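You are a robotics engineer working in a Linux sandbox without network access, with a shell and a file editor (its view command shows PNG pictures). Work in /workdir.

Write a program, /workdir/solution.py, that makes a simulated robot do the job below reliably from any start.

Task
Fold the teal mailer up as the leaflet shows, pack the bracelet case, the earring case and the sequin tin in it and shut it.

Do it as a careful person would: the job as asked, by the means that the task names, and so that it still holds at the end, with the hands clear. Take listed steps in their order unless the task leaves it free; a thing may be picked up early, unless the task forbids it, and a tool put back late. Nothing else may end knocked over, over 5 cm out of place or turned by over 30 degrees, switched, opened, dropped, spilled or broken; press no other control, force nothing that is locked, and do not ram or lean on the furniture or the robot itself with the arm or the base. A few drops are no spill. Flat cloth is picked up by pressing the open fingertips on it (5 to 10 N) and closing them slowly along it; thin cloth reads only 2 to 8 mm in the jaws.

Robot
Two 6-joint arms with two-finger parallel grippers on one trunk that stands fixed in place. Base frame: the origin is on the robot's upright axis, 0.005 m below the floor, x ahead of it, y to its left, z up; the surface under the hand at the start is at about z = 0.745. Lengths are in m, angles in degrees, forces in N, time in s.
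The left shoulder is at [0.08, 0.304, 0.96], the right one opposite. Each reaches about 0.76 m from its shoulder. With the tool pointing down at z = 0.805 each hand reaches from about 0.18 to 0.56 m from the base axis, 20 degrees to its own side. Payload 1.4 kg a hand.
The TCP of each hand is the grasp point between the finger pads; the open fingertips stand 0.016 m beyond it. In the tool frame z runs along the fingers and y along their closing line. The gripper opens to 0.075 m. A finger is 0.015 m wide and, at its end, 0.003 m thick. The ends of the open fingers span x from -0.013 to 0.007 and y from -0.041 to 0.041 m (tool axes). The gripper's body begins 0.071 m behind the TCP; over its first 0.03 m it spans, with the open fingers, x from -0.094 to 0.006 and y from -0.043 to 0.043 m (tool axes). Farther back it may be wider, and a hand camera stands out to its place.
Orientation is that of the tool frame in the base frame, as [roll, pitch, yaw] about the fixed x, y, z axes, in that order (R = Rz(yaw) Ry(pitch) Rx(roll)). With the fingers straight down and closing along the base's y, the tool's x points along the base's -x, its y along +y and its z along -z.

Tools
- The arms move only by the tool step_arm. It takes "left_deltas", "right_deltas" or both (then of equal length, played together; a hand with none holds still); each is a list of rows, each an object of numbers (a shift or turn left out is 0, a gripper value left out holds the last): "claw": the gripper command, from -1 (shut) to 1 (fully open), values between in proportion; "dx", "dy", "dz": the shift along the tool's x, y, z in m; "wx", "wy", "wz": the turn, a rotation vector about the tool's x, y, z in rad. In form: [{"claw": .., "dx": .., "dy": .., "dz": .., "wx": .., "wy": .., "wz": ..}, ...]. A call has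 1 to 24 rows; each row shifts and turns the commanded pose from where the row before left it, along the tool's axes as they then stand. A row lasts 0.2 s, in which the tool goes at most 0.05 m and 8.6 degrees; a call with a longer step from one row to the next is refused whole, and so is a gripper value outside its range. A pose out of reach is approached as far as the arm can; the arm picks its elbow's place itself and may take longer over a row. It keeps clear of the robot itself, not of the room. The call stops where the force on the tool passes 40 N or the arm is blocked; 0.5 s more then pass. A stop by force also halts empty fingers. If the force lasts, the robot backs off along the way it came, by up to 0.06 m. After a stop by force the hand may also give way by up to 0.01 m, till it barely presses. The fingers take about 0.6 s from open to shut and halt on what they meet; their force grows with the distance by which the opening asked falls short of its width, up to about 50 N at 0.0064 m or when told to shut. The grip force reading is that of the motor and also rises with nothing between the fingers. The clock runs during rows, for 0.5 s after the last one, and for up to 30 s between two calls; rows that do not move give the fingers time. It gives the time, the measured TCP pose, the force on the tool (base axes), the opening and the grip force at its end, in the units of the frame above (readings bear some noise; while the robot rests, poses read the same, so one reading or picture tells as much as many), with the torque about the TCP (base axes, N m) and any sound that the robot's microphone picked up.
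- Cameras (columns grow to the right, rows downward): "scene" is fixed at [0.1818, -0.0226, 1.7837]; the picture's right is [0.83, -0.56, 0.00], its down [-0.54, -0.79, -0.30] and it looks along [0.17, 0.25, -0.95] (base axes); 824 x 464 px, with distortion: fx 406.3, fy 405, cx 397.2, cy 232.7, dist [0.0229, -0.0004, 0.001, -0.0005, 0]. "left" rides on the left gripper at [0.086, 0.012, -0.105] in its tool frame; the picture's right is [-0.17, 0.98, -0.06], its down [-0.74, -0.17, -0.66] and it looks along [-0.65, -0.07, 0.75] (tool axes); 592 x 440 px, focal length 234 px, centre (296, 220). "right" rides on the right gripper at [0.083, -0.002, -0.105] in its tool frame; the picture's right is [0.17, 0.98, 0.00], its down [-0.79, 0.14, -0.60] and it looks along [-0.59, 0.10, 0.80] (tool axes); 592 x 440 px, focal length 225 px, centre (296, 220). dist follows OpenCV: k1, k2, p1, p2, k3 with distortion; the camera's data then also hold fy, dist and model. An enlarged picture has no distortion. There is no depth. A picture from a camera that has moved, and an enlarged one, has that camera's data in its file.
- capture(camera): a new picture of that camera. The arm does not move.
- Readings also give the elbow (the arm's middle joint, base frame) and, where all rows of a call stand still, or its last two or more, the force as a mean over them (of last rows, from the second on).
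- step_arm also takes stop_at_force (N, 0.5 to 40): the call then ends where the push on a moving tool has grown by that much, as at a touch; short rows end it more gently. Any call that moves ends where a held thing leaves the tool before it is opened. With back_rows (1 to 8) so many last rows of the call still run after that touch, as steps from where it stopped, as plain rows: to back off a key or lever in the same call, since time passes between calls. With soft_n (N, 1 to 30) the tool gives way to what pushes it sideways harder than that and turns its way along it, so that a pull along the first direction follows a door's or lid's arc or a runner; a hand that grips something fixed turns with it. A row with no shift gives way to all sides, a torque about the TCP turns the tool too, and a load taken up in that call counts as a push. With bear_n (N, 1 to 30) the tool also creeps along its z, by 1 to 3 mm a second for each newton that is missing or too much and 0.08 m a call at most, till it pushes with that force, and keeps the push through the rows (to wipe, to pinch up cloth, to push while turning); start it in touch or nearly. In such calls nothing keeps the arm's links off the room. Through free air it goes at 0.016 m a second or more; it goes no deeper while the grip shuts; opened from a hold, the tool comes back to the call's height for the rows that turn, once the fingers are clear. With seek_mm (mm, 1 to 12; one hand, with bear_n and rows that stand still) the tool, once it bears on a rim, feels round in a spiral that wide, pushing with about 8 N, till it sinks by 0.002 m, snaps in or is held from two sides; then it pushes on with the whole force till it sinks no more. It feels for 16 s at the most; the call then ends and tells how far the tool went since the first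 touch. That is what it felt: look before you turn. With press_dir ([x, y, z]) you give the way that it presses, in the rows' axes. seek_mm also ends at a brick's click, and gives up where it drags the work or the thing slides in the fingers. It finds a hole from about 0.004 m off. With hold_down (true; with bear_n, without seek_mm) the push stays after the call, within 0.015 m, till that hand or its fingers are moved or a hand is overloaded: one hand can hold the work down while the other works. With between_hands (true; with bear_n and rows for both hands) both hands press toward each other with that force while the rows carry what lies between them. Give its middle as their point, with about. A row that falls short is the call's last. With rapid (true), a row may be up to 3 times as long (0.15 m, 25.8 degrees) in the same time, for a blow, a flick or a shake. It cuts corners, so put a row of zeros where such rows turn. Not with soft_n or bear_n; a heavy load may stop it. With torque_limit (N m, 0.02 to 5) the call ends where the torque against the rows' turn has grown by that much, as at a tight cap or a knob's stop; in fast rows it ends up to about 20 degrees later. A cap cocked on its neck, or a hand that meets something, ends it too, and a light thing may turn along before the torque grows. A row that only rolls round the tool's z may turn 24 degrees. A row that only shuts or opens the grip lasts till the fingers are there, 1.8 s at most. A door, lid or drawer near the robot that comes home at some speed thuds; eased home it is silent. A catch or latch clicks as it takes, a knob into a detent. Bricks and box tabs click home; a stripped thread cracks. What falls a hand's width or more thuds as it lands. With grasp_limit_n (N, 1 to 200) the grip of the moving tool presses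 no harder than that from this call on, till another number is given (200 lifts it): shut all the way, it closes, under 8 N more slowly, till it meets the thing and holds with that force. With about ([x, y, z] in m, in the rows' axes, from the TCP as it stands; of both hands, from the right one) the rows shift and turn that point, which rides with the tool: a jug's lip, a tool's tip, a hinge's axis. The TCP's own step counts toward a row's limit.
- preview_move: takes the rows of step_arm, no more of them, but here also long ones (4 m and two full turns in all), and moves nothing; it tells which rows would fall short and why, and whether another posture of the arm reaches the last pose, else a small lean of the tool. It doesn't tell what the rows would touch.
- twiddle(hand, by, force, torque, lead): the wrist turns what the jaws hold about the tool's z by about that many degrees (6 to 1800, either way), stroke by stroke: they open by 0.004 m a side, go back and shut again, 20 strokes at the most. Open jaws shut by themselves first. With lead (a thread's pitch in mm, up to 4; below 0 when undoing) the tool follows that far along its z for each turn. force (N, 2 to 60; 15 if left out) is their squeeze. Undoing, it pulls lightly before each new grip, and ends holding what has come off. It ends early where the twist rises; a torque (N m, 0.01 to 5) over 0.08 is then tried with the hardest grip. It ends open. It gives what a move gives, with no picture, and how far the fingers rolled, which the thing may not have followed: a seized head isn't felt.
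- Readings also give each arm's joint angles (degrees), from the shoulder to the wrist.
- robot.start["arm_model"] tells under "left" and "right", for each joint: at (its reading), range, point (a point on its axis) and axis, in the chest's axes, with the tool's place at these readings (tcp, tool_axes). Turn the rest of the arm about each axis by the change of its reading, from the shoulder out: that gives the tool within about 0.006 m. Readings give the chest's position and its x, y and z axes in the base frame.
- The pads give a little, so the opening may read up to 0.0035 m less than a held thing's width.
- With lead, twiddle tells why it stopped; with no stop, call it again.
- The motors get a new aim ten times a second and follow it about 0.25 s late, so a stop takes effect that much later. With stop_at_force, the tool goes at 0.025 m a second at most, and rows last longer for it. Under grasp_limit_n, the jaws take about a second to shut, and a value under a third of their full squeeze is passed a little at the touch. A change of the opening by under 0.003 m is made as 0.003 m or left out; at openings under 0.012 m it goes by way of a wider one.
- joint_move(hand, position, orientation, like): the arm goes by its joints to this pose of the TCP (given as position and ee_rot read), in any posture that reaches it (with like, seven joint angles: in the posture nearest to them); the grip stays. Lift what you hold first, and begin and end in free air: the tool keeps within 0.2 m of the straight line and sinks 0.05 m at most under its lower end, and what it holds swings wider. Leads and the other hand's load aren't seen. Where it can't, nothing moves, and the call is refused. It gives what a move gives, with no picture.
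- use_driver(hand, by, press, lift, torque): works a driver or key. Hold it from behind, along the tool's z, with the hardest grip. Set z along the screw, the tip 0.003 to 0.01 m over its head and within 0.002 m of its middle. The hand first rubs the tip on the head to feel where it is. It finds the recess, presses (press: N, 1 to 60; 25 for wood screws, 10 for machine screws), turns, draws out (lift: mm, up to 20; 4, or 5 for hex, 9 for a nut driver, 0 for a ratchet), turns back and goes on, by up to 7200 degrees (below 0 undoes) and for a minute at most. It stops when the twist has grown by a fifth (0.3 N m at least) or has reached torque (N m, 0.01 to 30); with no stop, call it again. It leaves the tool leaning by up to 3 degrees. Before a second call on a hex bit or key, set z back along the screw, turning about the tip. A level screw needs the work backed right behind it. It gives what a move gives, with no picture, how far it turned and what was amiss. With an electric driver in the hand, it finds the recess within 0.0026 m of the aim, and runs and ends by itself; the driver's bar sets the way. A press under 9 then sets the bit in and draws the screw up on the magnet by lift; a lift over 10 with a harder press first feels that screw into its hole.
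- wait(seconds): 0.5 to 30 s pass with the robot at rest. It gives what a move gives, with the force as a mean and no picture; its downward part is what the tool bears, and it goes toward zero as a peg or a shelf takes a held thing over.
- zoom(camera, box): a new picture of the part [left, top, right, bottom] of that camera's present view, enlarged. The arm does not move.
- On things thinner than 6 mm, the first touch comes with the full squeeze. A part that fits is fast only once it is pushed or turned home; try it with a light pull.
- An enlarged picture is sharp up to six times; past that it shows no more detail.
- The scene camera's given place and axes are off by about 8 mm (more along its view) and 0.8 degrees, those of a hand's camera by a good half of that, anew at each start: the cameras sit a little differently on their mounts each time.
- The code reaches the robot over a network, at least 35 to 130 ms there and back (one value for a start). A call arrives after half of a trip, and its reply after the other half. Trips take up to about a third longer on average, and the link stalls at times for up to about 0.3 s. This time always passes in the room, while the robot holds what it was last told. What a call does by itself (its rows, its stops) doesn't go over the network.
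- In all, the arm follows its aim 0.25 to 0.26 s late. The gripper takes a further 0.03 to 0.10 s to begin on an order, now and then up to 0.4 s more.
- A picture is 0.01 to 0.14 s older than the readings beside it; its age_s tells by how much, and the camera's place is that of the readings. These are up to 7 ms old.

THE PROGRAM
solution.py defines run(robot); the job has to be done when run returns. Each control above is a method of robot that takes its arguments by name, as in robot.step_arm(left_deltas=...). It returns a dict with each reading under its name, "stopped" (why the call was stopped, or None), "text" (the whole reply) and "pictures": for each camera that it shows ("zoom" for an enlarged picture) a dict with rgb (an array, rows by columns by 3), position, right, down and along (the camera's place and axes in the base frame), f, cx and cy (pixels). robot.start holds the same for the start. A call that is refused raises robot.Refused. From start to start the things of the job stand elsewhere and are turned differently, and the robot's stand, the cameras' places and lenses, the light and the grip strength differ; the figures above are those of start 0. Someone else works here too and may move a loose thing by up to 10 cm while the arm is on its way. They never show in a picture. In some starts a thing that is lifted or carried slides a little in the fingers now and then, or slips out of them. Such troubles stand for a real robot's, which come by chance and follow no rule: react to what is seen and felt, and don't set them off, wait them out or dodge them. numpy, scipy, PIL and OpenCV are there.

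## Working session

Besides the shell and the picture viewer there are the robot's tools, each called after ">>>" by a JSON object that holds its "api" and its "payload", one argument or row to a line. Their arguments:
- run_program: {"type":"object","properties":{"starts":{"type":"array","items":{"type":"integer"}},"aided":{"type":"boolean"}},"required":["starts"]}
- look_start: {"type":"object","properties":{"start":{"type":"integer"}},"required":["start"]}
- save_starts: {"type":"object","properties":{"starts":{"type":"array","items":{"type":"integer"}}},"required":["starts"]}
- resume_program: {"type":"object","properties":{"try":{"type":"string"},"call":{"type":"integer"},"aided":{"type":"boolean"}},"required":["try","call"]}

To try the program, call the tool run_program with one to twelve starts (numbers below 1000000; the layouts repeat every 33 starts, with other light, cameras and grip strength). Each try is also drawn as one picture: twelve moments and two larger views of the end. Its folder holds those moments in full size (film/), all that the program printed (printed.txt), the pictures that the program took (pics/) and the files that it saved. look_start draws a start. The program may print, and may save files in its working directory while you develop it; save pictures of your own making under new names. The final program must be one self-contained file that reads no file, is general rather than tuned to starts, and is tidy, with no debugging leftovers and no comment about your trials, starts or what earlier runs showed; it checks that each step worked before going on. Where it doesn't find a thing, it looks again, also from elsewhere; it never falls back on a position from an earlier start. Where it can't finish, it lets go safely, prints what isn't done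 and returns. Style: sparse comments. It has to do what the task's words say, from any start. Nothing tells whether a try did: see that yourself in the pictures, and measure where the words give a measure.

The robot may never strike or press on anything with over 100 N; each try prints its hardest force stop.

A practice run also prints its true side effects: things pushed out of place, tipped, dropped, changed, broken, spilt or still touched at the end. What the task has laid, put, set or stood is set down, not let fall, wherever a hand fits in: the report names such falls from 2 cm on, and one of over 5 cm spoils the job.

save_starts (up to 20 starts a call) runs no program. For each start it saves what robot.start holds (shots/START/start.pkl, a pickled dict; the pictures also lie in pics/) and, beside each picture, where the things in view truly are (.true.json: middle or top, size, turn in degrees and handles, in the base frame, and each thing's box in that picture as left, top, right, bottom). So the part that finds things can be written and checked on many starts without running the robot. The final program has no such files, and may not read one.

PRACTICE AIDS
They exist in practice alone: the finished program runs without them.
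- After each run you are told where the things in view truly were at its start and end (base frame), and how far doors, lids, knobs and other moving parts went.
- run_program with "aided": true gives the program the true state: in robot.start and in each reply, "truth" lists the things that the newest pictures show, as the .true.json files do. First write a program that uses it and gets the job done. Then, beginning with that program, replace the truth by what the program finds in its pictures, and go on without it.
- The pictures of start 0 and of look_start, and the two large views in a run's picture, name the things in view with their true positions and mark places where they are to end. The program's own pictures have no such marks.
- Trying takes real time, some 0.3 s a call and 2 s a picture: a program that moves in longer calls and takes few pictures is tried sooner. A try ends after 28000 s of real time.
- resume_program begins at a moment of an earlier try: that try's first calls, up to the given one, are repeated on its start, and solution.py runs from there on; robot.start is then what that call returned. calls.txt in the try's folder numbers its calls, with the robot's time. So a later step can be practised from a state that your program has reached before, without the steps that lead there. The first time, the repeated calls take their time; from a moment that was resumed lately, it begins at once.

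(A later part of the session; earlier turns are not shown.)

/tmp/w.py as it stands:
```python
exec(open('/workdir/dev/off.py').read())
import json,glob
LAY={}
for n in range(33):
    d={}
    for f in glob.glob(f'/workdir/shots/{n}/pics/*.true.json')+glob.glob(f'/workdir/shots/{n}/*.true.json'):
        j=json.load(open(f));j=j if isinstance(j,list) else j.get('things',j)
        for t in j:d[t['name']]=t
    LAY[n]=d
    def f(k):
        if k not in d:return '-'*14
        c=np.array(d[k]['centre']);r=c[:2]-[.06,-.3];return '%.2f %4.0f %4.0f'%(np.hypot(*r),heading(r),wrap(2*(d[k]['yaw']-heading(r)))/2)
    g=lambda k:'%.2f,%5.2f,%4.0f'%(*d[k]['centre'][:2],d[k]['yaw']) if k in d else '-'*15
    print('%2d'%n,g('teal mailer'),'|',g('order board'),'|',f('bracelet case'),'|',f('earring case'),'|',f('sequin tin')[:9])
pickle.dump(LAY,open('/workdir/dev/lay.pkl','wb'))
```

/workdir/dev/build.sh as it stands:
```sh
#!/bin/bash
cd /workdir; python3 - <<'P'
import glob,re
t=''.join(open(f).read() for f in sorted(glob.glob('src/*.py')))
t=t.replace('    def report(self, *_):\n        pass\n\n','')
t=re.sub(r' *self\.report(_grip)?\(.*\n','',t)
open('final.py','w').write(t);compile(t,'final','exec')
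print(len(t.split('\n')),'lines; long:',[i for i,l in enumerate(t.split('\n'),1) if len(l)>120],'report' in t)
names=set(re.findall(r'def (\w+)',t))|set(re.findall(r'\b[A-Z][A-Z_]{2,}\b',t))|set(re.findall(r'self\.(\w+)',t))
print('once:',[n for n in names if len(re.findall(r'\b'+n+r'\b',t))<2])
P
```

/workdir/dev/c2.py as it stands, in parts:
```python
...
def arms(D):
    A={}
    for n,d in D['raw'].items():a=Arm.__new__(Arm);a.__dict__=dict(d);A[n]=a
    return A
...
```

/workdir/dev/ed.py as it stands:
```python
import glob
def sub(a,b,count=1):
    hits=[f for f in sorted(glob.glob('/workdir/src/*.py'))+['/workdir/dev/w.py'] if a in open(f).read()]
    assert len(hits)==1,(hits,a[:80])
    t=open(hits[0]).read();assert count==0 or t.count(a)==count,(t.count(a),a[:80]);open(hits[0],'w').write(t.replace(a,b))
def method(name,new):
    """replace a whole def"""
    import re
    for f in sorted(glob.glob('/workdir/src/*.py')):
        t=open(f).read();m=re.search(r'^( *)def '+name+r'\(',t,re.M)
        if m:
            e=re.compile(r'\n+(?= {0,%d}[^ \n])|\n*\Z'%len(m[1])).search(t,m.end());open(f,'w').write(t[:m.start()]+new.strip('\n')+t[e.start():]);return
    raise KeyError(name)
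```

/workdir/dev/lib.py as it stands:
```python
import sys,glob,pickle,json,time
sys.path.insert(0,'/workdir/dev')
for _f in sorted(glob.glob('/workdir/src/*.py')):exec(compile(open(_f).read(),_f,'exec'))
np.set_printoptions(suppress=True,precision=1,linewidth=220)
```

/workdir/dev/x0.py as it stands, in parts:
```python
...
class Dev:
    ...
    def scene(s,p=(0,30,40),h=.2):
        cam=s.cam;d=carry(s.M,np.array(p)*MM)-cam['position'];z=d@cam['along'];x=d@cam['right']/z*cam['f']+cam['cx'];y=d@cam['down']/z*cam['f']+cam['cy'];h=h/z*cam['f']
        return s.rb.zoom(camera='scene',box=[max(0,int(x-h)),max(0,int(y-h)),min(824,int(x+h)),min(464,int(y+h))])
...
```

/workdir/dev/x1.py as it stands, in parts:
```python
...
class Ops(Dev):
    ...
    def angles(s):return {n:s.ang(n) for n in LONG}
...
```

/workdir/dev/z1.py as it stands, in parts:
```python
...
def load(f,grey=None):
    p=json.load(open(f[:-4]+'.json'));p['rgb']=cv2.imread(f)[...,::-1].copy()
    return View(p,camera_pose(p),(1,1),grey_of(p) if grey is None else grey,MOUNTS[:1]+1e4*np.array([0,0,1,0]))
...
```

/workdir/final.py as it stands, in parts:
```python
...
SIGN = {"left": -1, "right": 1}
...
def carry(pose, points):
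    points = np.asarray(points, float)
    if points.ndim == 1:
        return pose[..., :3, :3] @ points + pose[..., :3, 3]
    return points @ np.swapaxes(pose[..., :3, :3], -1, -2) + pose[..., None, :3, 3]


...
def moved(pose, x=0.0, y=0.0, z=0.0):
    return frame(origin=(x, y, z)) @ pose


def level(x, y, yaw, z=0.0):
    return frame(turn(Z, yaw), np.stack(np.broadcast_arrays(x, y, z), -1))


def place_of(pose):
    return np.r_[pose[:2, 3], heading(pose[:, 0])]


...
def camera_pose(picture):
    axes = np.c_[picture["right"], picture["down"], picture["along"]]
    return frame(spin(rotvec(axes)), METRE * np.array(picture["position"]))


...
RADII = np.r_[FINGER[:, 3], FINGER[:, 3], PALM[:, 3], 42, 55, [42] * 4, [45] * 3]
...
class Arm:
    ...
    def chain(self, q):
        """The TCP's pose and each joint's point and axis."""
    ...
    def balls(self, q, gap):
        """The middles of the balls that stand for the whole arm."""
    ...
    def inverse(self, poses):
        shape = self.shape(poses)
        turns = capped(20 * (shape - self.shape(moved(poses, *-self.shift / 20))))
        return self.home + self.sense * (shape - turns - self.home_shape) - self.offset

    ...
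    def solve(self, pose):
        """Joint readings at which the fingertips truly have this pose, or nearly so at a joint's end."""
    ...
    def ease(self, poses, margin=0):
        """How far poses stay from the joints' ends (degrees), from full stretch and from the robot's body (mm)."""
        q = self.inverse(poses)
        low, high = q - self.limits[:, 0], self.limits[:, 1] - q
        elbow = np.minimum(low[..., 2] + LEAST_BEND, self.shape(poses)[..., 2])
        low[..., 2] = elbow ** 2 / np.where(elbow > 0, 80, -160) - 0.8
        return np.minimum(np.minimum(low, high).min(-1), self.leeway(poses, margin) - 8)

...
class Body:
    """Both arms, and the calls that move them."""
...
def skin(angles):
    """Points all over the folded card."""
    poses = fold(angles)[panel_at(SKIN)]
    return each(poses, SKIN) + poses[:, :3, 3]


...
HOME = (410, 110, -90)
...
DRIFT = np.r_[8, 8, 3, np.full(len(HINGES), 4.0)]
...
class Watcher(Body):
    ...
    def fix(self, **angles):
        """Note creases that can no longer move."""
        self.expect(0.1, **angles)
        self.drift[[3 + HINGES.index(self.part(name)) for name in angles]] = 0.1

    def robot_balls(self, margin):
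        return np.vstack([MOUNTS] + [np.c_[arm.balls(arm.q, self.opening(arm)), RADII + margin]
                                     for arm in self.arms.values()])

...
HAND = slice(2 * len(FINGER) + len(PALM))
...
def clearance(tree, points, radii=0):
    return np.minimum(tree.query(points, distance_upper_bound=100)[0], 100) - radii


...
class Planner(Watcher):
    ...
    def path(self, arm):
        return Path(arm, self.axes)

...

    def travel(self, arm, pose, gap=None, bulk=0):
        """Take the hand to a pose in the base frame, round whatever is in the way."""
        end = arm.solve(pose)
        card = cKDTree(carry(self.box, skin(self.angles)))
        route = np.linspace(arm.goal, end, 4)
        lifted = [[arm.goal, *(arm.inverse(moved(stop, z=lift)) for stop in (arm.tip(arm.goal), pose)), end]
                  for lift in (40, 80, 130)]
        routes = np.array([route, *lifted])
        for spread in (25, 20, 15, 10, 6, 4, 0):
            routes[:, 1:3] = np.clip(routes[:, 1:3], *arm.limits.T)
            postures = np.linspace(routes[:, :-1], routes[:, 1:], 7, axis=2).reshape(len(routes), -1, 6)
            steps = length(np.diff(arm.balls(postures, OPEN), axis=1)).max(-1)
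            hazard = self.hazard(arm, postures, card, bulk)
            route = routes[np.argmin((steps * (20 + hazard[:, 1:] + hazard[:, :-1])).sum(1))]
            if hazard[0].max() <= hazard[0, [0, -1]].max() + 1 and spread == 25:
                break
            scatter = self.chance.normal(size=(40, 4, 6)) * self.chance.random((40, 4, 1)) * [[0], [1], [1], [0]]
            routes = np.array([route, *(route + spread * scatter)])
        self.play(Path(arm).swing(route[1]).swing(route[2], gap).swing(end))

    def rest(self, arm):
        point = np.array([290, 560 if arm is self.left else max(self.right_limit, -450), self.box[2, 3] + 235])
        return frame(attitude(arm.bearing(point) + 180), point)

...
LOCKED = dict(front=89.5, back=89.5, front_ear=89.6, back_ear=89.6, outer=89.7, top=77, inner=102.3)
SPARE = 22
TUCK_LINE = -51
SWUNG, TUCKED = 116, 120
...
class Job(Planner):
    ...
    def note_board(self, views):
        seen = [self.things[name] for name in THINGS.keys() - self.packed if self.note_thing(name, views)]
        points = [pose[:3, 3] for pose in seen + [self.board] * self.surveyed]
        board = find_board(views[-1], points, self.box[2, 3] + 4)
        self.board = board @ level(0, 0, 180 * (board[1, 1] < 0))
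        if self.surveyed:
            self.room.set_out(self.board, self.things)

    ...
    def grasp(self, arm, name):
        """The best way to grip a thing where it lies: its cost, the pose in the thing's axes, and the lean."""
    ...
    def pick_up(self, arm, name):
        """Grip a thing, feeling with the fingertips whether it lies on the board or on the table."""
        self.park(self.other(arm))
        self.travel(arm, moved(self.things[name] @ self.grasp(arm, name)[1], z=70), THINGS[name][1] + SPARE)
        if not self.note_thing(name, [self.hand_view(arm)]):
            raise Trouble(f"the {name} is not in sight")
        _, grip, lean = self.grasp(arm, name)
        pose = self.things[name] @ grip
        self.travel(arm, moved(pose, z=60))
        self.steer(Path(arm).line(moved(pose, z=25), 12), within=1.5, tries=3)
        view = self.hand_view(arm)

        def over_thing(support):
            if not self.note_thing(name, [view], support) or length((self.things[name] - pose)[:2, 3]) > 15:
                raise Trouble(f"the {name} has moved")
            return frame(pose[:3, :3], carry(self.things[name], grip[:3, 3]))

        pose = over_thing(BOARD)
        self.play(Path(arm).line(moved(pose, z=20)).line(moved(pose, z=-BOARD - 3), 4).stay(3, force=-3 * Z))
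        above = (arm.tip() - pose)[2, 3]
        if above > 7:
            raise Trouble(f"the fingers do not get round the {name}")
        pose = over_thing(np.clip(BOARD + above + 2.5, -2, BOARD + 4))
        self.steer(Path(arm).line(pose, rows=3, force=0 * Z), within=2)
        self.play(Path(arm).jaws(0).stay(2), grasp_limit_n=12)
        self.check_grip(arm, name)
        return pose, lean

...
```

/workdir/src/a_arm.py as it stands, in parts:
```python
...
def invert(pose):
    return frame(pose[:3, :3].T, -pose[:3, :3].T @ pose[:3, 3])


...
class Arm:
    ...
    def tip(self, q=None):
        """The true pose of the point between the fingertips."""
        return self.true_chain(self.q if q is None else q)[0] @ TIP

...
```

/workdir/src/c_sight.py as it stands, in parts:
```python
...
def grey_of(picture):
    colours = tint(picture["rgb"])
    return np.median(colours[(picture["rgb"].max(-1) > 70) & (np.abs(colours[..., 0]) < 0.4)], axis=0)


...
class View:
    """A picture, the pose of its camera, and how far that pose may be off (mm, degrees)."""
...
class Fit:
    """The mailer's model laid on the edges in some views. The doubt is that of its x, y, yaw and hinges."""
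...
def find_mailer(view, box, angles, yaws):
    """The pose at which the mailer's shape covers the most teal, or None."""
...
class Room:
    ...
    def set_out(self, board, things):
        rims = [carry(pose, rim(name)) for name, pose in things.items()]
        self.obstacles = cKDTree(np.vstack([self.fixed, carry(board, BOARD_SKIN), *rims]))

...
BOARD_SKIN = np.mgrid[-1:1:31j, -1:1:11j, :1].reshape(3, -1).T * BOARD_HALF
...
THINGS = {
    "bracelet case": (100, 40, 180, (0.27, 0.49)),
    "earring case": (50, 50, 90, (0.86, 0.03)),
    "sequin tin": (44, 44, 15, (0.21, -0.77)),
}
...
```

```bash
cd /workdir && cat > dev/y1.py <<'P'
exec(open('/workdir/dev/lib.py').read())
class Fake:
    class Refused(Exception):pass
    def __init__(s,n):s.start=pickle.load(open(f'/workdir/shots/{n}/start.pkl','rb'))
def _settle(self,arm):
    arm.command,arm.goal=arm.chain(arm.q)[0],arm.q.copy();arm.slack,arm.load=np.zeros(6),np.zeros(9)
Body.settle=_settle
def pic(f):
    p=json.load(open(f[:-4]+'.json'));p['rgb']=cv2.imread(f)[...,::-1].copy();return p
def state(n,scene,height):
    j=Job(Fake(n));j.box=level(*HOME,height)
    for j.side in SIGN:j.fix(**LOCKED)
    j.side='right';j.angles['tuck']=20;j.angles['lid']=-8;j.towable=True
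    for a in j.arms.values():a.q=a.goal=a.solve(j.rest(a))
    p=dict(j.scene);p['rgb']=cv2.imread(scene)[...,::-1].copy()
    import os
    if os.path.exists(scene[:-4]+'.json'):p=pic(scene)
    v=View(p,camera_pose(p),(2,.15),grey_of(p),j.robot_balls(8))
    j.box=find_mailer(v,j.box,j.angles,range(-150,-30,4))
    d=DRIFT.copy();d[3:]=j.drift[3:]*2
    f=Fit([v],j.box,j.angles,d);j.box,j.angles=f.box,f.angles
    j.note_board([v]);return j,v,f
if __name__=='__main__':
    j,v,f=state(429,'/workdir/runs/157_start429/pics/577_scene.png',746)
    print(place_of(j.box),f.share,{k:round(a) for k,a in j.angles.items() if k in('lid','tuck','right wing')},{k:place_of(p) for k,p in j.things.items()})
    class R(Room):
        def __init__(s):s.fixed=carry(j.board,BOARD_SKIN);s.edge=(150,0);s.set_out(j.board,j.things)
    j.room=R();card=cKDTree(carry(j.box,skin(j.angles)))
    for a in j.arms.values():
        for n in THINGS:
            c,g,l=j.grasp(a,n);P=j.things[n]@g
            C=[clearance(card,a.balls(a.inverse(moved(P,z=z)),THINGS[n][1]+SPARE),RADII) for z in(0,35,70)]
            print(a.name,n,round(c,1),l,[(round(x.min()),x.argmin()) for x in C],round(float(a.ease(P)),1))
    print(HAND,len(RADII))
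    def play(path,*a,**k):pass
    got=[]
    class Pth:
        def __init__(s,arm):got.append(arm.goal)
        def swing(s,q,gap=None):got.append(q);return s
    P0=Path;Path=Pth;j.play=play
    for a in j.arms.values():
        got.clear();j.travel(a,moved(j.things['bracelet case']@j.grasp(a,'bracelet case')[1],z=70),62)
        Q=np.vstack([np.linspace(p,q,8) for p,q in zip(got,got[1:])]);C=clearance(card,a.balls(Q,62),RADII);print(a.name,C.min(-1).round(),C.argmin(-1))
P
python3 dev/y1.py
```

```text
[442.1 141.  -85.7] 0.9381025247555494 {'lid': -10, 'tuck': 21, 'right wing': 0} {'earring case': array([335.1,  -5.7,  96.4]), 'bracelet case': array([459.2, -34.5,  31.8]), 'sequin tin': array([271.2, -10.2,  98.9])}
left bracelet case 0.0 16 [(15, np.int64(7)), (23, np.int64(21)), (30, np.int64(8))] 12.4
left earring case 0.0 16 [(18, np.int64(7)), (42, np.int64(4)), (45, np.int64(23))] 28.0
left sequin tin 0.0 16 [(17, np.int64(24)), (45, np.int64(23)), (45, np.int64(23))] 10.5
right bracelet case 0.0 16 [(16, np.int64(7)), (24, np.int64(21)), (30, np.int64(8))] 50.9
right earring case 0.0 16 [(17, np.int64(7)), (42, np.int64(4)), (45, np.int64(23))] 28.0
right sequin tin 0.0 16 [(45, np.int64(23)), (45, np.int64(23)), (45, np.int64(23))] 8.1
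slice(None, 27, None) 36
left [45. 45. 45. 45. 45. 45. 45. 45. 45. 45. 45. 45. 45. 45. 45. 45. 45. 45. 45. 37. 33. 34. 31. 31.] [23 23 23 23 23 23 23 23 23 23 23 23 23 23 23 23 23 23 23  8  8  8  8  8]
right [45. 45. 45. 45. 45. 45. 45. 45. 45. 45. 45. 45. 45. 45. 45. 45. 45. 45. 45. 45. 45. 41. 34. 31.] [23 23 23 23 23 23 23 23 23 23 23 23 23 23 23 23 23 23 23 23 23  8  8  8]
```

```bash
cd /workdir && cat > dev/y2.py <<'P'
exec(open('/workdir/dev/y1.py').read().split("if __name__")[0])
j,v,f=state(429,'/workdir/runs/157_start429/pics/577_scene.png',746)
class R(Room):
    def __init__(s):s.fixed=carry(j.board,BOARD_SKIN);s.edge=(150,0);s.set_out(j.board,j.things)
j.room=R();card=cKDTree(carry(j.box,skin(j.angles)))
got=[]
class Pth:
    def __init__(s,arm):got.append(arm.goal)
    def swing(s,q,gap=None):got.append(q);return s
Path=Pth;j.play=lambda *a,**k:None
a=j.left
p=pic('/workdir/runs/157_start429/pics/581_left.png');tip=camera_pose(p)@invert(a.eye)
aim=moved(j.things['bracelet case']@j.grasp(a,'bracelet case')[1],z=70)
print('seen',tip[:3].round(2).tolist(),a.inverse(tip));print('aim',aim[:3].round(2).tolist(),a.inverse(aim),'from',a.goal)
print('clear at seen',clearance(card,a.balls(a.inverse(tip),62),RADII).min())
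for name,goal in(('aim',aim),('seen',tip)):
    out=[];t=time.time()
    for seed in range(40):
        j.chance=np.random.default_rng(seed);got.clear();j.travel(a,goal,62)
        Q=np.vstack([np.linspace(p,q,40) for p,q in zip(got,got[1:])]);out.append(clearance(card,a.balls(Q,62),RADII).min())
    print(name,np.sort(out).round(),(time.time()-t)/40)
P
python3 dev/y2.py; sed -n '/^FINGER/,/^class Arm/p' src/a_arm.py; sed -n '/    def balls/,/^class Path/p;/    def swing/,/^class Body/p;/    def play/,$p' src/a_arm.py; sed -n '/^def skin/,/^$/p' src/b_model.py; grep -n "^SKIN" -B2 -A3 src/b_model.py
```

```text
seen [[-0.78, -0.58, 0.23, 460.13], [-0.56, 0.82, 0.13, -31.18], [-0.27, -0.03, -0.96, 836.23]] [ 40.2  62.2  38.3  73.9 104.5  75. ]
aim [[-0.82, -0.53, 0.23, 459.17], [-0.51, 0.85, 0.15, -34.49], [-0.28, 0.0, -0.96, 828.13]] [ 40.9  65.5  33.8  75.8 105.3  72.1] from [-48.5  25.7  68.1  84.7  90.   -0. ]
clear at seen 32.2053232665523
aim [15. 23. 27. 27. 27. 28. 28. 28. 28. 29. 29. 29. 29. 29. 30. 30. 30. 30. 31. 31. 31. 31. 31. 31. 31. 31. 31. 31. 31. 31. 31. 31. 31. 31. 31. 31. 31. 31. 31. 31.] 0.3360317528247833
seen [20. 23. 24. 24. 26. 27. 27. 28. 28. 28. 29. 29. 29. 30. 30. 30. 30. 30. 30. 30. 31. 31. 31. 31. 31. 32. 32. 32. 32. 32. 32. 33. 33. 34. 34. 35. 36. 36. 36. 36.] 0.3147428333759308
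FINGER = np.array([[0, 2, -4, 5], [-3, 3, -15, 8], [-8, 5, -28, 12], [-4, 9, -45, 12], [-28, 8, -45, 12],
                   [-6, 14, -68, 17], [-35, 14, -65, 16], [-58, 14, -66, 16], [-82, 14, -73, 16]])
PALM = np.array([[-15, 28, -92, 21], [-15, -28, -92, 21], [-75, 28, -92, 21], [-75, -28, -92, 21],
                 [-44, 0, -122, 38], [-44, 0, -178, 55], [98, 5, -131, 27], [25, 0, -135, 14], [55, 0, -135, 14]])
RADII = np.r_[FINGER[:, 3], FINGER[:, 3], PALM[:, 3], 42, 55, [42] * 4, [45] * 3]


def capped(turns, most=10):
    return turns / np.maximum(np.abs(turns).max(-1, keepdims=True) / most, 1)


class Arm:
    def balls(self, q, gap):
        """The middles of the balls that stand for the whole arm."""
        pose, points, axes = self.true_chain(q)
        finger = FINGER[:, :3] + gap / 2 * Y
        hand = carry(pose @ TIP, np.vstack([finger, finger * [1, -1, 1], PALM[:, :3]]))
        shoulder, elbow, wrist = (points[..., i:i + 1, :] for i in (1, 2, 3))
        outward = axes[..., 4:5, :] * np.sign(self.axes[4] @ (self.points[4] - self.points[0]))
        motor = carry(pose @ TIP, [WRIST]) + 55 * outward
        share = np.arange(5)[:, None] / 4
        return np.concatenate([hand, motor, wrist + share * (elbow - wrist),
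                               elbow + share[1:4] * (shoulder - elbow)], -2)

    def bearing(self, point):
        return heading(point - self.points[0])

    def shape(self, poses):
        """The six angles of the links for these fingertip poses. The elbow's is negative beyond full stretch."""
        upper, fore = length(np.diff(self.points[1:4], axis=0))
        reach = carry(poses, WRIST) - self.points[0]
        base = np.arctan2(reach[..., 1], reach[..., 0])
        out = np.stack([np.cos(base), np.sin(base), 0 * base], -1)
        aside = np.cross(Z, out)
        x, y, z = np.moveaxis(poses[..., :3, :3], -1, 0)
        pitch = np.arctan2((z * out).sum(-1), -z[..., 2])
        shoulder = self.points[1] - self.points[0]
        ahead = (reach * out).sum(-1) - length(shoulder[:2]) - WRIST_LINK * np.sin(pitch)
        above = reach[..., 2] - shoulder[2] + WRIST_LINK * np.cos(pitch)
        stretch = (ahead ** 2 + above ** 2 - upper ** 2 - fore ** 2) / (2 * upper * fore)
        elbow = np.arccos(np.clip(stretch, -1, 1)) - np.arccosh(np.maximum(stretch, 1))
        bend = np.maximum(elbow, np.radians(LEAST_BEND))
        rise = np.arctan2(above, ahead) + np.arctan2(fore * np.sin(bend), upper + fore * np.cos(bend))
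        x, y, z = ((axis * aside).sum(-1) for axis in (x, y, z))
        angles = [base, rise, elbow, rise - bend - pitch, np.arcsin(z.clip(-1, 1)), np.arctan2(x, y)]
        return np.degrees(np.stack(angles, -1))

    def inverse(self, poses):
        shape = self.shape(poses)
        turns = capped(20 * (shape - self.shape(moved(poses, *-self.shift / 20))))
        return self.home + self.sense * (shape - turns - self.home_shape) - self.offset

    def eased(self, pose):
        """The pose, leant about the fingertips as far as it takes to bring it within reach."""
        aside = unit(np.cross(Z, pose[:3, 3] - self.points[0]))
        leans = np.arange(-20, 21)
        poses = frame(turn(aside, leans) @ pose[:3, :3], pose[:3, 3])
        return poses[np.argmax(np.minimum(self.ease(poses), 0) - np.abs(leans) / 4)]

    def solve(self, pose):
        """Joint readings at which the fingertips truly have this pose, or nearly so at a joint's end."""
        if self.ease(pose) < 0:
            pose = self.eased(pose)
        q, wanted = np.clip(self.inverse(pose), *self.limits.T), self.shape(pose)
        wanted[2] = max(wanted[2], LEAST_BEND)
        for _ in range(3):
            q += self.sense * (wanted - self.shape(self.tip(q)))
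            q += self.sense * FLEX * max(self.limits[2, 0] - q[2], 0)
        q = np.clip(q, *self.limits.T)
        if self.ease(pose) < -8 or apart(self.tip(q), pose)[0] > 50:
            raise Trouble(f"the {self.name} hand cannot reach {pose[:3, 3].round().tolist()}")
        return q

    def leeway(self, poses, margin=0):
        """How far the hand stays from the robot's body, with an added margin to the beam in front of it."""
        x, y, z = np.moveaxis(carry(poses, GUARD[:, :3]), -1, 0)
        beam = length(np.maximum(np.stack([x - 140 - margin, np.abs(z - 823) - 25, np.abs(y) - 420], -1), 0))
        mount = np.hypot(np.maximum(np.hypot(x - 60, np.abs(y) - 300) - 40, 0), np.maximum(z - 970, 0))
        return (np.minimum(np.minimum(beam, mount), np.hypot(x, y)) - GUARD[:, 3]).min(-1) - self.berth

    def ease(self, poses, margin=0):
        """How far poses stay from the joints' ends (degrees), from full stretch and from the robot's body (mm)."""
        q = self.inverse(poses)
        low, high = q - self.limits[:, 0], self.limits[:, 1] - q
        elbow = np.minimum(low[..., 2] + LEAST_BEND, self.shape(poses)[..., 2])
        low[..., 2] = elbow ** 2 / np.where(elbow > 0, 80, -160) - 0.8
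        return np.minimum(np.minimum(low, high).min(-1), self.leeway(poses, margin) - 8)

    def take_up(self, motion):
        """Note against which side of its friction each joint has to be driven."""
        self.slack = np.clip(self.slack + motion / 0.12, -1, 1)

    def order(self, q, load):
        """The pose to command so that the soft joints settle at q.

        The load is the force to exert, followed by a learnt lead for each joint.
        """
        self.take_up(q - self.goal)
        self.goal, self.load = q, load
        now, points, axes = self.chain(q)
        torque = np.cross(axes, (now @ TIP)[:3, 3] - points) @ load[:3]
        margin = np.array([2.5, 2.5, 6, 2.5, 2.5, 2.5])
        aims = q + np.outer(np.linspace(1, 0, 9), PLAY * self.slack + torque / STIFFNESS + load[3:])
        poses = self.chain(np.clip(aims, self.limits[:, 0] - margin, self.limits[:, 1] + margin))[0]
        return poses[np.argmax(np.minimum(self.leeway(poses @ TIP), 0))]

    def row(self, pose, gap):
        step = invert(self.command) @ pose
        self.command, self.gap = pose, gap
        values = np.r_[step[:3, 3] / METRE, rotvec(step[:3, :3]), np.clip(2 * gap / OPEN - 1, -1, 1)]
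        return dict(zip(("dx", "dy", "dz", "wx", "wy", "wz", "claw"), values.round(8).tolist()))


class Path:
    def swing(self, end, gap=None):
        """Go by the joints, through free air."""
        marks = self.arm.tip(np.linspace(self.q, end, 7))
        spans = np.array([apart(a, b) for a, b in zip(marks, marks[1:])]) / [32, 6.8]
        count = max(1, int(np.ceil(6 * spans.max())))
        return self.add(list(np.linspace(self.q, end, count + 1)[1:]), gap=gap, relax=True)


class Body:
    def play(self, path, **options):
        arm, rows = path.arm, []
        for q, load, gap in path.rows:
            begin, end = arm.command, arm.order(q, load)
            parts = int(max(apart(begin, end) / [49, 8.5])) + 1
            rows += [arm.row(blend(begin, end, k / parts), gap) for k in range(1, parts + 1)]
        for first in range(0, len(rows), 24):
            try:
                self.note(self.robot.step_arm(**{arm.name + "_deltas": rows[first:first + 24]}, **options))
                fault = self.reply["stopped"] or "out of reach" in self.reply["text"] and "an arm fell short"
            except self.robot.Refused as refusal:
                fault = str(refusal)
            if fault:
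                if "robot's body" in self.reply["text"]:
                    arm.berth = min(arm.berth + 6, 12)
                self.settle(self.left)
                self.settle(self.right)
                raise (Slipped if "left the tool" in fault else Trouble)(fault)

    def steer(self, path, within=3.0, tries=2, gain=0.8, **options):
        """Play the path, then lead each joint by what it lags behind. Gives the distance still missing."""
        arm = path.arm
        for _ in range(tries):
            self.play(path, **options)
            arm.load = np.r_[arm.load[:3], np.clip(arm.load[3:] + gain * (arm.goal - arm.q), -LEAD, LEAD)]
            arm.take_up(arm.goal - arm.q)
            miss = apart(arm.tip(), arm.tip(arm.goal))[0]
            if miss < within:
                break
            path = Path(arm).stay()
        return miss
def skin(angles):
    """Points all over the folded card."""
    poses = fold(angles)[panel_at(SKIN)]
    return each(poses, SKIN) + poses[:, :3, 3]

79-EDGE_NEIGHBOUR = panel_at(EDGE + EDGE_OUT)
80-HANGS_ON = np.array([[hinge in lineage(name) for hinge in HINGES] for name in NAMES])
81:SKIN = np.vstack([(EDGE - EDGE_OUT)[::4], np.mgrid[-220:221:20, -115:300:20, :1].reshape(3, -1).T])
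82:SKIN = SKIN[panel_at(SKIN) >= 0]
83-
84-
85-def fold(angles):
```

```bash
cd /workdir && cat > dev/y3.py <<'P'
exec(open('/workdir/dev/y2.py').read().split("p=pic(")[0])
true=dict(j.angles)
aim=moved(j.things['bracelet case']@j.grasp(a,'bracelet case')[1],z=70)
j.travel(a,aim,62);print('route',[a.tip(q)[:3,3].round() for q in got])
for dl,dt in((0,0),(-10,0),(10,0),(0,-20),(0,25),(0,50),(-10,-20),(-20,0),(-15,30)):
    j.angles=true|{'lid':true['lid']+dl,'tuck':true['tuck']+dt};out=[]
    for seed in range(10):
        j.chance=np.random.default_rng(seed);got.clear();j.travel(a,aim,62)
        Q=np.vstack([np.linspace(p,q,40) for p,q in zip(got,got[1:])]);out.append(clearance(card,a.balls(Q,62),RADII).min())
    print(dl,dt,np.sort(out).round())
j.angles=true
Q=np.linspace(a.goal,a.solve(aim),30);C=clearance(card,a.balls(Q,62),RADII);print('straight',C.min(-1).round(),C.argmin(-1))
P
python3 dev/y3.py; grep -n "lid=\|\"lid\"\|tuck=" src/*.py; sed -n 551,572p src/e_job.py
python3 - <<'P'
import cv2,numpy as np
r='/workdir/runs/157_start429/pics/'
cv2.imwrite('/workdir/dev/a.png',np.hstack([cv2.resize(cv2.imread(r+f+'.png'),(800,595)) for f in('581_left','578_zoom')]))
P
```

```text
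route [array([290., 560., 981.]), array([ 450.,  564., 1052.]), array([ 545., -100., 1021.]), array([459., -34., 828.])]
0 0 [27. 27. 28. 29. 30. 31. 31. 31. 31. 31.]
-10 0 [ 2.  5.  8.  9. 11. 14. 17. 19. 25. 29.]
10 0 [10. 15. 25. 29. 31. 31. 31. 31. 31. 31.]
0 -20 [16. 16. 17. 18. 20. 23. 25. 29. 30. 30.]
0 25 [18. 24. 25. 28. 31. 31. 31. 31. 31. 31.]
0 50 [-3. -1.  1.  2.  4. 12. 28. 29. 31. 31.]
-10 -20 [-6. -3. -3. -1.  0.  5. 17. 19. 19. 29.]
-20 0 [-7. -7. -5. -5. -4. -3. -1.  2.  4. 17.]
-15 30 [12. 12. 15. 15. 17. 18. 19. 26. 28. 29.]
straight [ 45.  45.  45.  45.  45.  45.  45.  45.  45.  45.  45.  45.  45.  45.  30.  15.  11.  11.   9.  -1. -15.  -8. -10. -18. -25. -23. -11.  -3.  17.  31.] [23 23 23 23 23 23 23 23 23 23 23 23 23 23  9  9  9 12 19 18 18 18 22 22 22 22 20 20  8  8]
src/b_model.py:20:        "lid": ("back", 124.5, Y, mirrored([(87.3, 124.5), (87.3, 243.9)])),
src/b_model.py:21:        "tuck": ("lid", 243.9, Y, mirrored([(82.5, 243.9), (82.5, 276), (81.3, 284), (77, 291.5),
src/b_model.py:31:                ("wing", "lid", 87.3, wing),
src/d_plan.py:113:            elif hinge == "lid" and "tuck" in unsure:
src/e_job.py:264:        start = heading(self.spot("lid", 0, 243.9)[1:] - [61.5, 0]) + 1
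src/e_job.py:286:            self.expect(10, lid=-8)
src/e_job.py:288:        self.look(holder, unsure=["back", "lid"])
src/e_job.py:722:        tilt = self.angle("back") + self.angle("lid") - 90
src/e_job.py:729:        lid = self.angle("lid") + np.interp(angle, [40, 65, 100], [0, 5, 2])
src/e_job.py:733:        return straddle(self.spot("wing", 127.3, 179.5, outside, wing=angle, lid=lid), stance, gap, Y), gap
src/e_job.py:792:            begin, laid_back = min(self.angle("tuck"), 50), min(self.angle("lid") + 11, 0)
src/e_job.py:793:            lid = np.interp(angle, [begin, 70], [self.angle("lid"), laid_back - 10])
src/e_job.py:795:            point = self.spot("tuck", 45, 300, tuck=angle, lid=lid) - (2 + ahead) * Y
src/e_job.py:803:            self.expect(12, tuck=20)
src/e_job.py:810:            path.line(throat(angle), rows=4, force=turn(X, min(self.angle("lid") + 11, 0)) @ [0, 0.5, -4])
src/e_job.py:814:        self.expect(12, tuck=52)
src/e_job.py:817:    def astride_tuck(self, lid, tuck=TUCKED, outside=0, behind=0):
src/e_job.py:819:        point = self.spot("tuck", 20, 289, 1.5 + outside, tuck=tuck, lid=lid)
src/e_job.py:820:        hinge = self.spot("lid", 20, 243.9, HALF_CARD, lid=lid) - point
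src/e_job.py:829:        return straddle(self.spot("lid", 20, 200, HALF_CARD, lid=lid), turn(X, lean) @ attitude(0), gap, -Y)
src/e_job.py:833:        upright, inside = self.angle("lid") < 30, self.angle("lid") > 60 and self.angle("tuck") > 80
src/e_job.py:837:                return moved(self.on_lid(self.angle("lid"), 0, 68), z=40), 68
src/e_job.py:838:            return self.astride_tuck(self.angle("lid"), self.angle("tuck"), 18, 14)
src/e_job.py:855:        self.expect(10, lid=89, tuck=88)
src/e_job.py:857:        self.look(arm, unsure=["lid", "tuck"])
src/e_job.py:858:        self.closed = self.angle("lid") >= 87
src/e_job.py:861:        def go(lid, tuck=TUCKED, behind=0, tries=1):
src/e_job.py:868:        begin = self.angle("lid"), self.angle("tuck")
src/e_job.py:906:        yield "shut the lid", self.shut, lambda: self.closed, ["lid", "tuck"]
    def seat_side(self, side):
        """Press on a locked wall's top, so that its tabs go all the way home."""
        def pose(camera, tilt, height):
            return frame(turn(X, tilt) @ attitude(camera), (90.5 + 2 * cos(camera), -8, height))

        def plan(arm, *stance):
            return {arm: [pose(*stance, 64), pose(*stance, 120)]}

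        arm, *stance = self.station(plan, [(0, side, *way) for way in product(self.arms.values(), (0, 180), (10, 20))])
        self.approach((arm, pose(*stance, 110), NARROW))
        self.steer(self.path(arm).line(pose(*stance, 78), 10))
        self.press_on(arm, pose(*stance, 64), 19)
        missed = apart(arm.tip(), arm.tip(arm.goal))[0] > 12
        self.lift_off(arm, 45)
        self.fix(**LOCKED | dict(top=87, inner=92.5))
        self.look(arm)
        if not missed:
            self.seated.add(side)

    def locked(self, side):
        return side in self.latched and self.angles[side + " outer"] > 80
```

```bash
cd /workdir && python3 - <<'P'
exec(open('dev/ed.py').read())
sub('''    def travel(self, arm, pose, gap=None, bulk=0):
        """Take the hand to a pose in the base frame, round whatever is in the way."""
        end = arm.solve(pose)
        card = cKDTree(carry(self.box, skin(self.angles)))
''','''    def travel(self, arm, pose, gap=None, bulk=0, lids=()):
        """Take the hand to a pose in the base frame, round what is in the way and round the lid at these angles."""
        end = arm.solve(pose)
        states = [self.angles] + [self.angles | {"lid": lid, "tuck": 15} for lid in lids]
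        card = cKDTree(carry(self.box, np.vstack([*map(skin, states)])))
''')
sub('''        self.travel(arm, moved(self.things[name] @ self.grasp(arm, name)[1], z=70), THINGS[name][1] + SPARE)
''','''        pose = self.things[name] @ self.grasp(arm, name)[1]
        self.travel(arm, moved(pose, z=70), THINGS[name][1] + SPARE, lids=OPEN_LIDS)
''')
sub('''SPARE = 22
''','''OPEN_LIDS = -24, -10, 4
SPARE = 22
''')
P
bash dev/build.sh
sed -i 's/j.travel(a,aim,62)/j.travel(a,aim,62,lids=OPEN_LIDS)/g' dev/y3.py
cat >> dev/y3.py <<'P'
for a in j.arms.values():
  for n in THINGS:
    aim=moved(j.things[n]@j.grasp(a,n)[1],z=70)
    for lids in((),OPEN_LIDS):
        out=[]
        for seed in range(5):
            j.chance=np.random.default_rng(seed);got.clear();j.travel(a,aim,62,lids=lids)
            Q=np.vstack([np.linspace(p,q,40) for p,q in zip(got,got[1:])]);out.append((clearance(card,a.balls(Q,62),RADII).min(),a.ease(a.tip(Q)).min(),a.tip(Q)[:,2,3].max()))
        print(a.name,n,len(lids),np.min(out,0),np.max(out,0))
P
python3 dev/y3.py
```

```text
2274 lines; long: [] False
once: ['MORPH_CLOSE', 'BORDER_CONSTANT', 'CC_STAT_AREA', 'CHAIN_APPROX_NONE', 'INTER_LINEAR', 'run', 'MORPH_ELLIPSE', 'MORPH_OPEN', 'RETR_EXTERNAL', 'MORPH_GRADIENT', 'TCP']
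route [array([290., 560., 981.]), array([ 422.,  643., 1016.]), array([ 459., -173., 1059.]), array([459., -34., 828.])]
0 0 [21. 28. 30. 30. 31. 31. 31. 31. 31. 31.]
-10 0 [21. 28. 30. 31. 31. 31. 31. 31. 31. 31.]
10 0 [12. 28. 31. 31. 31. 31. 31. 31. 31. 31.]
0 -20 [21. 28. 30. 31. 31. 31. 31. 31. 31. 31.]
0 25 [21. 28. 30. 31. 31. 31. 31. 31. 31. 31.]
0 50 [21. 28. 30. 31. 31. 31. 31. 31. 31. 31.]
-10 -20 [21. 28. 30. 31. 31. 31. 31. 31. 31. 31.]
-20 0 [21. 28. 30. 31. 31. 31. 31. 31. 31. 31.]
-15 30 [21. 28. 30. 31. 31. 31. 31. 31. 31. 31.]
straight [ 45.  45.  45.  45.  45.  45.  45.  45.  45.  45.  45.  45.  45.  45.  30.  15.  11.  11.   9.  -1. -15.  -8. -10. -18. -25. -23. -11.  -3.  17.  31.] [23 23 23 23 23 23 23 23 23 23 23 23 23 23  9  9  9 12 19 18 18 18 22 22 22 22 20 20  8  8]
left bracelet case 0 [  28.4    0.3 1021.6] [  30.6    0.3 1052. ]
left bracelet case 3 [  30.3    0.3 1059. ] [  30.6    0.3 1150.2]
left earring case 0 [ 36.2   0.3 991.6] [  45.     0.3 1157. ]
left earring case 3 [ 45.    0.3 981. ] [  45.     0.3 1157. ]
left sequin tin 0 [ 11.6   0.3 981. ] [  45.     0.3 1028.8]
left sequin tin 3 [  39.2    0.3 1002.9] [  45.     0.3 1110. ]
right bracelet case 0 [ 30.6   5.7 981. ] [ 30.6   5.7 981. ]
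right bracelet case 3 [ 30.6   5.7 981. ] [ 30.6   5.7 981. ]
right earring case 0 [ 45.    5.7 981. ] [ 45.    5.7 981. ]
right earring case 3 [ 45.    5.7 981. ] [ 45.    5.7 981. ]
right sequin tin 0 [ 45.    5.7 981. ] [ 45.    5.7 981. ]
right sequin tin 3 [ 45.    5.7 981. ] [ 45.    5.7 981. ]
```

```bash
cd /workdir && cp final.py solution.py && cp final.py old/final_158.py && cp -r src old/src_158 && diff old/final_157.py solution.py
```

```text
1069,1070c1069,1070
<     def travel(self, arm, pose, gap=None, bulk=0):
<         """Take the hand to a pose in the base frame, round whatever is in the way."""
---
>     def travel(self, arm, pose, gap=None, bulk=0, lids=()):
>         """Take the hand to a pose in the base frame, round what is in the way and round the lid at these angles."""
1072c1072,1073
<         card = cKDTree(carry(self.box, skin(self.angles)))
---
>         states = [self.angles] + [self.angles | {"lid": lid, "tuck": 15} for lid in lids]
>         card = cKDTree(carry(self.box, np.vstack([*map(skin, states)])))
1336a1338
> OPEN_LIDS = -24, -10, 4
1995c1997,1998
<         self.travel(arm, moved(self.things[name] @ self.grasp(arm, name)[1], z=70), THINGS[name][1] + SPARE)
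---
>         pose = self.things[name] @ self.grasp(arm, name)[1]
>         self.travel(arm, moved(pose, z=70), THINGS[name][1] + SPARE, lids=OPEN_LIDS)
```

>>> {"api": "run_program", "payload": {
  "starts": [433,434,435,436,437,439,449,457,458,462,463,495]
}}

```text
start 433: the program ran to its end; ended at 1486 s after 785 calls; force stops 0; side effects: none; picture: runs/159_start433/film.png
truly, at the start (base frame, m): teal mailer middle [0.431, 0.388, 0.744], turned -49.0 degrees; bracelet case middle [0.592, -0.025, 0.76], turned -60.0 degrees; teal mailer inside top [0.434, 0.391, 0.746], turned -49.0 degrees; earring case middle [0.513, 0.022, 0.76], turned 76.0 degrees; sequin tin middle [0.443, 0.087, 0.76], turned 46.0 degrees; teal mailer front wall middle [0.361, 0.327, 0.744], turned to 0.0 degrees (shut 90.0, open 0.0); teal mailer left front ear middle [0.281, 0.419, 0.744], turned to -0.0 degrees (shut 90.0, open 0.0); teal mailer right front ear middle [0.443, 0.236, 0.744], turned to -0.0 degrees (shut 90.0, open 0.0); teal mailer left outer wall middle [0.345, 0.486, 0.744], turned to 0.0 degrees (shut 90.0, open 0.0); teal mailer left wall top middle [0.322, 0.512, 0.744], turned to 0.0 degrees (shut 90.0, open 0.0); teal mailer right outer wall middle [0.517, 0.291, 0.744], turned to 0.0 degrees (shut 90.0, open 0.0); teal mailer left inner wall middle [0.299, 0.538, 0.744], turned to 0.0 degrees (shut 90.0, open 0.0); teal mailer right wall top middle [0.54, 0.265, 0.744], turned to 0.0 degrees (shut 90.0, open 0.0); teal mailer back wall middle [0.501, 0.45, 0.744], turned to -0.0 degrees (shut 90.0, open 0.0); teal mailer right inner wall middle [0.563, 0.239, 0.744], turned to 0.0 degrees (shut 90.0, open 0.0); teal mailer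 left back ear middle [0.419, 0.541, 0.744], turned to 0.0 degrees (shut 90.0, open 0.0)
truly, at the end (base frame, m): teal mailer middle [0.349, 0.246, 0.744], turned -77.0 degrees; teal mailer left wall top middle [0.328, 0.339, 0.807], turned to 89.2 degrees (shut 90.0, open 0.0); teal mailer left outer wall middle [0.327, 0.342, 0.776], turned to 89.6 degrees (shut 90.0, open 0.0); teal mailer left inner wall middle [0.328, 0.335, 0.776], turned to 90.2 degrees (shut 90.0, open 0.0); teal mailer left lid wing middle [0.33, 0.329, 0.782], turned to 93.0 degrees (shut 90.0, open 0.0); teal mailer left front ear middle [0.294, 0.331, 0.775], turned to 89.5 degrees (shut 90.0, open 0.0); teal mailer lid middle [0.349, 0.246, 0.805], turned to 91.0 degrees (shut 90.0, open 0.0); teal mailer back wall middle [0.408, 0.26, 0.776], turned to 91.2 degrees (shut 90.0, open 0.0); teal mailer tuck flap middle [0.292, 0.232, 0.775], turned to 88.6 degrees (shut 90.0, open 0.0); teal mailer front wall middle [0.289, 0.232, 0.776], turned to 89.2 degrees (shut 90.0, open 0.0); polishing cloth middle [0.495, 0.881, 0.76], its own corners [[0.534, 0.964, 0.743], [0.482, 0.963, 0.751], [0.488, 0.785, 0.743], [0.579, 0.882, 0.756]], 29% lying open
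truly, parts that move: teal mailer front wall turns from 90 (shut) to 0 (open) degrees: 0 at the start, 0 to 147.7 on the way, 89.2 at the end; teal mailer left front ear turns from 90 (shut) to 0 (open) degrees: -0 at the start, -24.4 to 155.6 on the way, 89.5 at the end; teal mailer right front ear turns from 90 (shut) to 0 (open) degrees: -0 at the start, -24.4 to 152 on the way, 89.5 at the end; teal mailer left outer wall turns from 90 (shut) to 0 (open) degrees: 0 at the start, -0.1 to 90.5 on the way, 89.6 at the end; teal mailer left wall top turns from 90 (shut) to 0 (open) degrees: 0 at the start, -0.9 to 103.8 on the way, 89.2 at the end; teal mailer right outer wall turns from 90 (shut) to 0 (open) degrees: 0 at the start, 0 to 90.4 on the way, 89.6 at the end; teal mailer left inner wall turns from 90 (shut) to 0 (open) degrees: 0 at the start, -1.6 to 109.5 on the way, 90.2 at the end; teal mailer right wall top turns from 90 (shut) to 0 (open) degrees: 0 at the start, -0.6 to 110.5 on the way, 92.5 at the end
The mailer is packed and shut.

start 434: the program ran to its end; ended at 1377 s after 744 calls; force stops 0; side effects: none; picture: runs/159_start434/film.png
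truly, at the start (base frame, m): teal mailer middle [0.438, 0.118, 0.737], turned -114.0 degrees; bracelet case middle [0.47, -0.264, 0.753], turned 171.0 degrees; teal mailer inside top [0.442, 0.116, 0.739], turned -114.0 degrees; earring case middle [0.352, -0.247, 0.753], turned -33.0 degrees; sequin tin middle [0.288, -0.221, 0.753], turned 109.0 degrees; order board middle [0.381, -0.24, 0.74], turned -98.0 degrees; teal mailer right front ear middle [0.304, 0.044, 0.737], turned to -0.0 degrees (shut 90.0, open 0.0); teal mailer front wall middle [0.353, 0.156, 0.737], turned to 0.0 degrees (shut 90.0, open 0.0); teal mailer right outer wall middle [0.384, -0.001, 0.737], turned to 0.0 degrees (shut 90.0, open 0.0); teal mailer right wall top middle [0.37, -0.032, 0.737], turned to 0.0 degrees (shut 90.0, open 0.0); teal mailer right inner wall middle [0.356, -0.064, 0.737], turned to 0.0 degrees (shut 90.0, open 0.0); teal mailer left front ear middle [0.405, 0.267, 0.737], turned to -0.0 degrees (shut 90.0, open 0.0); teal mailer right back ear middle [0.471, -0.032, 0.737], turned to 0.0 degrees (shut 90.0, open 0.0); teal mailer back wall middle [0.523, 0.079, 0.737], turned to -0.0 degrees (shut 90.0, open 0.0); teal mailer left outer wall middle [0.492, 0.236, 0.737], turned to 0.0 degrees (shut 90.0, open 0.0); teal mailer left wall top middle [0.506, 0.268, 0.737], turned to 0.0 degrees (shut 90.0, open 0.0)
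truly, at the end (base frame, m): teal mailer middle [0.399, 0.087, 0.737], turned -85.0 degrees; order board middle [0.382, -0.24, 0.74], turned -98.0 degrees; teal mailer left wall top middle [0.391, 0.182, 0.8], turned to 88.9 degrees (shut 90.0, open 0.0); teal mailer right wall top middle [0.407, -0.008, 0.8], turned to 90.6 degrees (shut 90.0, open 0.0); teal mailer right front ear middle [0.373, -0.011, 0.768], turned to 89.5 degrees (shut 90.0, open 0.0); teal mailer left front ear middle [0.357, 0.179, 0.768], turned to 89.5 degrees (shut 90.0, open 0.0); teal mailer left outer wall middle [0.391, 0.185, 0.769], turned to 89.6 degrees (shut 90.0, open 0.0); teal mailer right outer wall middle [0.407, -0.011, 0.769], turned to 89.6 degrees (shut 90.0, open 0.0)
truly, parts that move: teal mailer right front ear turns from 90 (shut) to 0 (open) degrees: -0 at the start, -36.3 to 151.6 on the way, 89.5 at the end; teal mailer front wall turns from 90 (shut) to 0 (open) degrees: 0 at the start, 0 to 151 on the way, 89.2 at the end; teal mailer right outer wall turns from 90 (shut) to 0 (open) degrees: 0 at the start, 0 to 90.4 on the way, 89.6 at the end; teal mailer right wall top turns from 90 (shut) to 0 (open) degrees: 0 at the start, -0.7 to 99.6 on the way, 90.6 at the end; teal mailer right inner wall turns from 90 (shut) to 0 (open) degrees: 0 at the start, 0 to 111.5 on the way, 88.8 at the end; teal mailer left front ear turns from 90 (shut) to 0 (open) degrees: -0 at the start, -36.3 to 154.8 on the way, 89.5 at the end; teal mailer right back ear turns from 90 (shut) to 0 (open) degrees: 0 at the start, -63.4 to 158.5 on the way, 89.5 at the end; teal mailer back wall turns from 90 (shut) to 0 (open) degrees: -0 at the start, -0.2 to 156.9 on the way,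 91.2 at the end
The mailer is packed and shut.

start 435: the program ran to its end; ended at 1573 s after 823 calls; force stops 0; side effects: none; picture: runs/159_start435/film.png
truly, at the start (base frame, m): teal mailer middle [0.407, 0.087, 0.748], turned -100.0 degrees; bracelet case middle [0.309, -0.118, 0.765], turned 21.0 degrees; teal mailer inside top [0.411, 0.086, 0.749], turned -100.0 degrees; earring case middle [0.409, -0.137, 0.765], turned -26.0 degrees; sequin tin middle [0.497, -0.183, 0.765], turned -108.0 degrees; teal mailer front wall middle [0.316, 0.104, 0.748], turned to 0.0 degrees (shut 90.0, open 0.0); order board middle [0.384, -0.146, 0.752], turned 69.0 degrees; teal mailer right inner wall middle [0.371, -0.109, 0.748], turned to -0.0 degrees (shut 90.0, open 0.0); teal mailer left front ear middle [0.339, 0.224, 0.748], turned to -0.0 degrees (shut 90.0, open 0.0); teal mailer right wall top middle [0.377, -0.075, 0.748], turned to -0.0 degrees (shut 90.0, open 0.0); teal mailer right front ear middle [0.295, -0.017, 0.748], turned to -0.0 degrees (shut 90.0, open 0.0); teal mailer right outer wall middle [0.384, -0.041, 0.748], turned to 0.0 degrees (shut 90.0, open 0.0); teal mailer left outer wall middle [0.431, 0.215, 0.748], turned to -0.0 degrees (shut 90.0, open 0.0); teal mailer left wall top middle [0.437, 0.249, 0.748], turned to -0.0 degrees (shut 90.0, open 0.0); teal mailer right back ear middle [0.475, -0.05, 0.748], turned to 0.0 degrees (shut 90.0, open 0.0); teal mailer left inner wall middle [0.444, 0.283, 0.748], turned to -0.0 degrees (shut 90.0, open 0.0)
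truly, at the end (base frame, m): teal mailer middle [0.397, 0.065, 0.748], turned -89.0 degrees; order board middle [0.377, -0.138, 0.751], turned 70.0 degrees; teal mailer right wall top middle [0.399, -0.03, 0.811], turned to 87.4 degrees (shut 90.0, open 0.0); teal mailer right front ear middle [0.364, -0.031, 0.778], turned to 89.5 degrees (shut 90.0, open 0.0); teal mailer right outer wall middle [0.399, -0.033, 0.78], turned to 89.6 degrees (shut 90.0, open 0.0); teal mailer right inner wall middle [0.399, -0.026, 0.78], turned to 91.9 degrees (shut 90.0, open 0.0); teal mailer right lid wing middle [0.399, -0.02, 0.785], turned to 93.3 degrees (shut 90.0, open 0.0); teal mailer lid middle [0.397, 0.065, 0.809], turned to 91.0 degrees (shut 90.0, open 0.0); teal mailer front wall middle [0.335, 0.064, 0.779], turned to 89.2 degrees (shut 90.0, open 0.0); teal mailer tuck flap middle [0.338, 0.064, 0.778], turned to 88.6 degrees (shut 90.0, open 0.0)
truly, parts that move: teal mailer front wall turns from 90 (shut) to 0 (open) degrees: 0 at the start, 0 to 147.4 on the way, 89.2 at the end; teal mailer right inner wall turns from 90 (shut) to 0 (open) degrees: -0 at the start, -0.1 to 118.8 on the way, 91.9 at the end; teal mailer left front ear turns from 90 (shut) to 0 (open) degrees: -0 at the start, -23.8 to 154 on the way, 89.5 at the end; teal mailer right wall top turns from 90 (shut) to 0 (open) degrees: -0 at the start, -0.6 to 87.6 on the way, 87.4 at the end; teal mailer right front ear turns from 90 (shut) to 0 (open) degrees: -0 at the start, -23.8 to 156.2 on the way, 89.5 at the end; teal mailer right outer wall turns from 90 (shut) to 0 (open) degrees: 0 at the start, 0 to 90.4 on the way, 89.6 at the end; teal mailer left outer wall turns from 90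 (shut) to 0 (open) degrees: -0 at the start, -0.1 to 90.5 on the way, 89.6 at the end; teal mailer left wall top turns from 90 (shut) to 0 (open) degrees: -0 at the start, -0.9 to 96.4 on the way, 89.2 at the end
The mailer is packed and shut.

start 436: the program ran to its end; ended at 1401 s after 770 calls; force stops 0; side effects: none; picture: runs/159_start436/film.png
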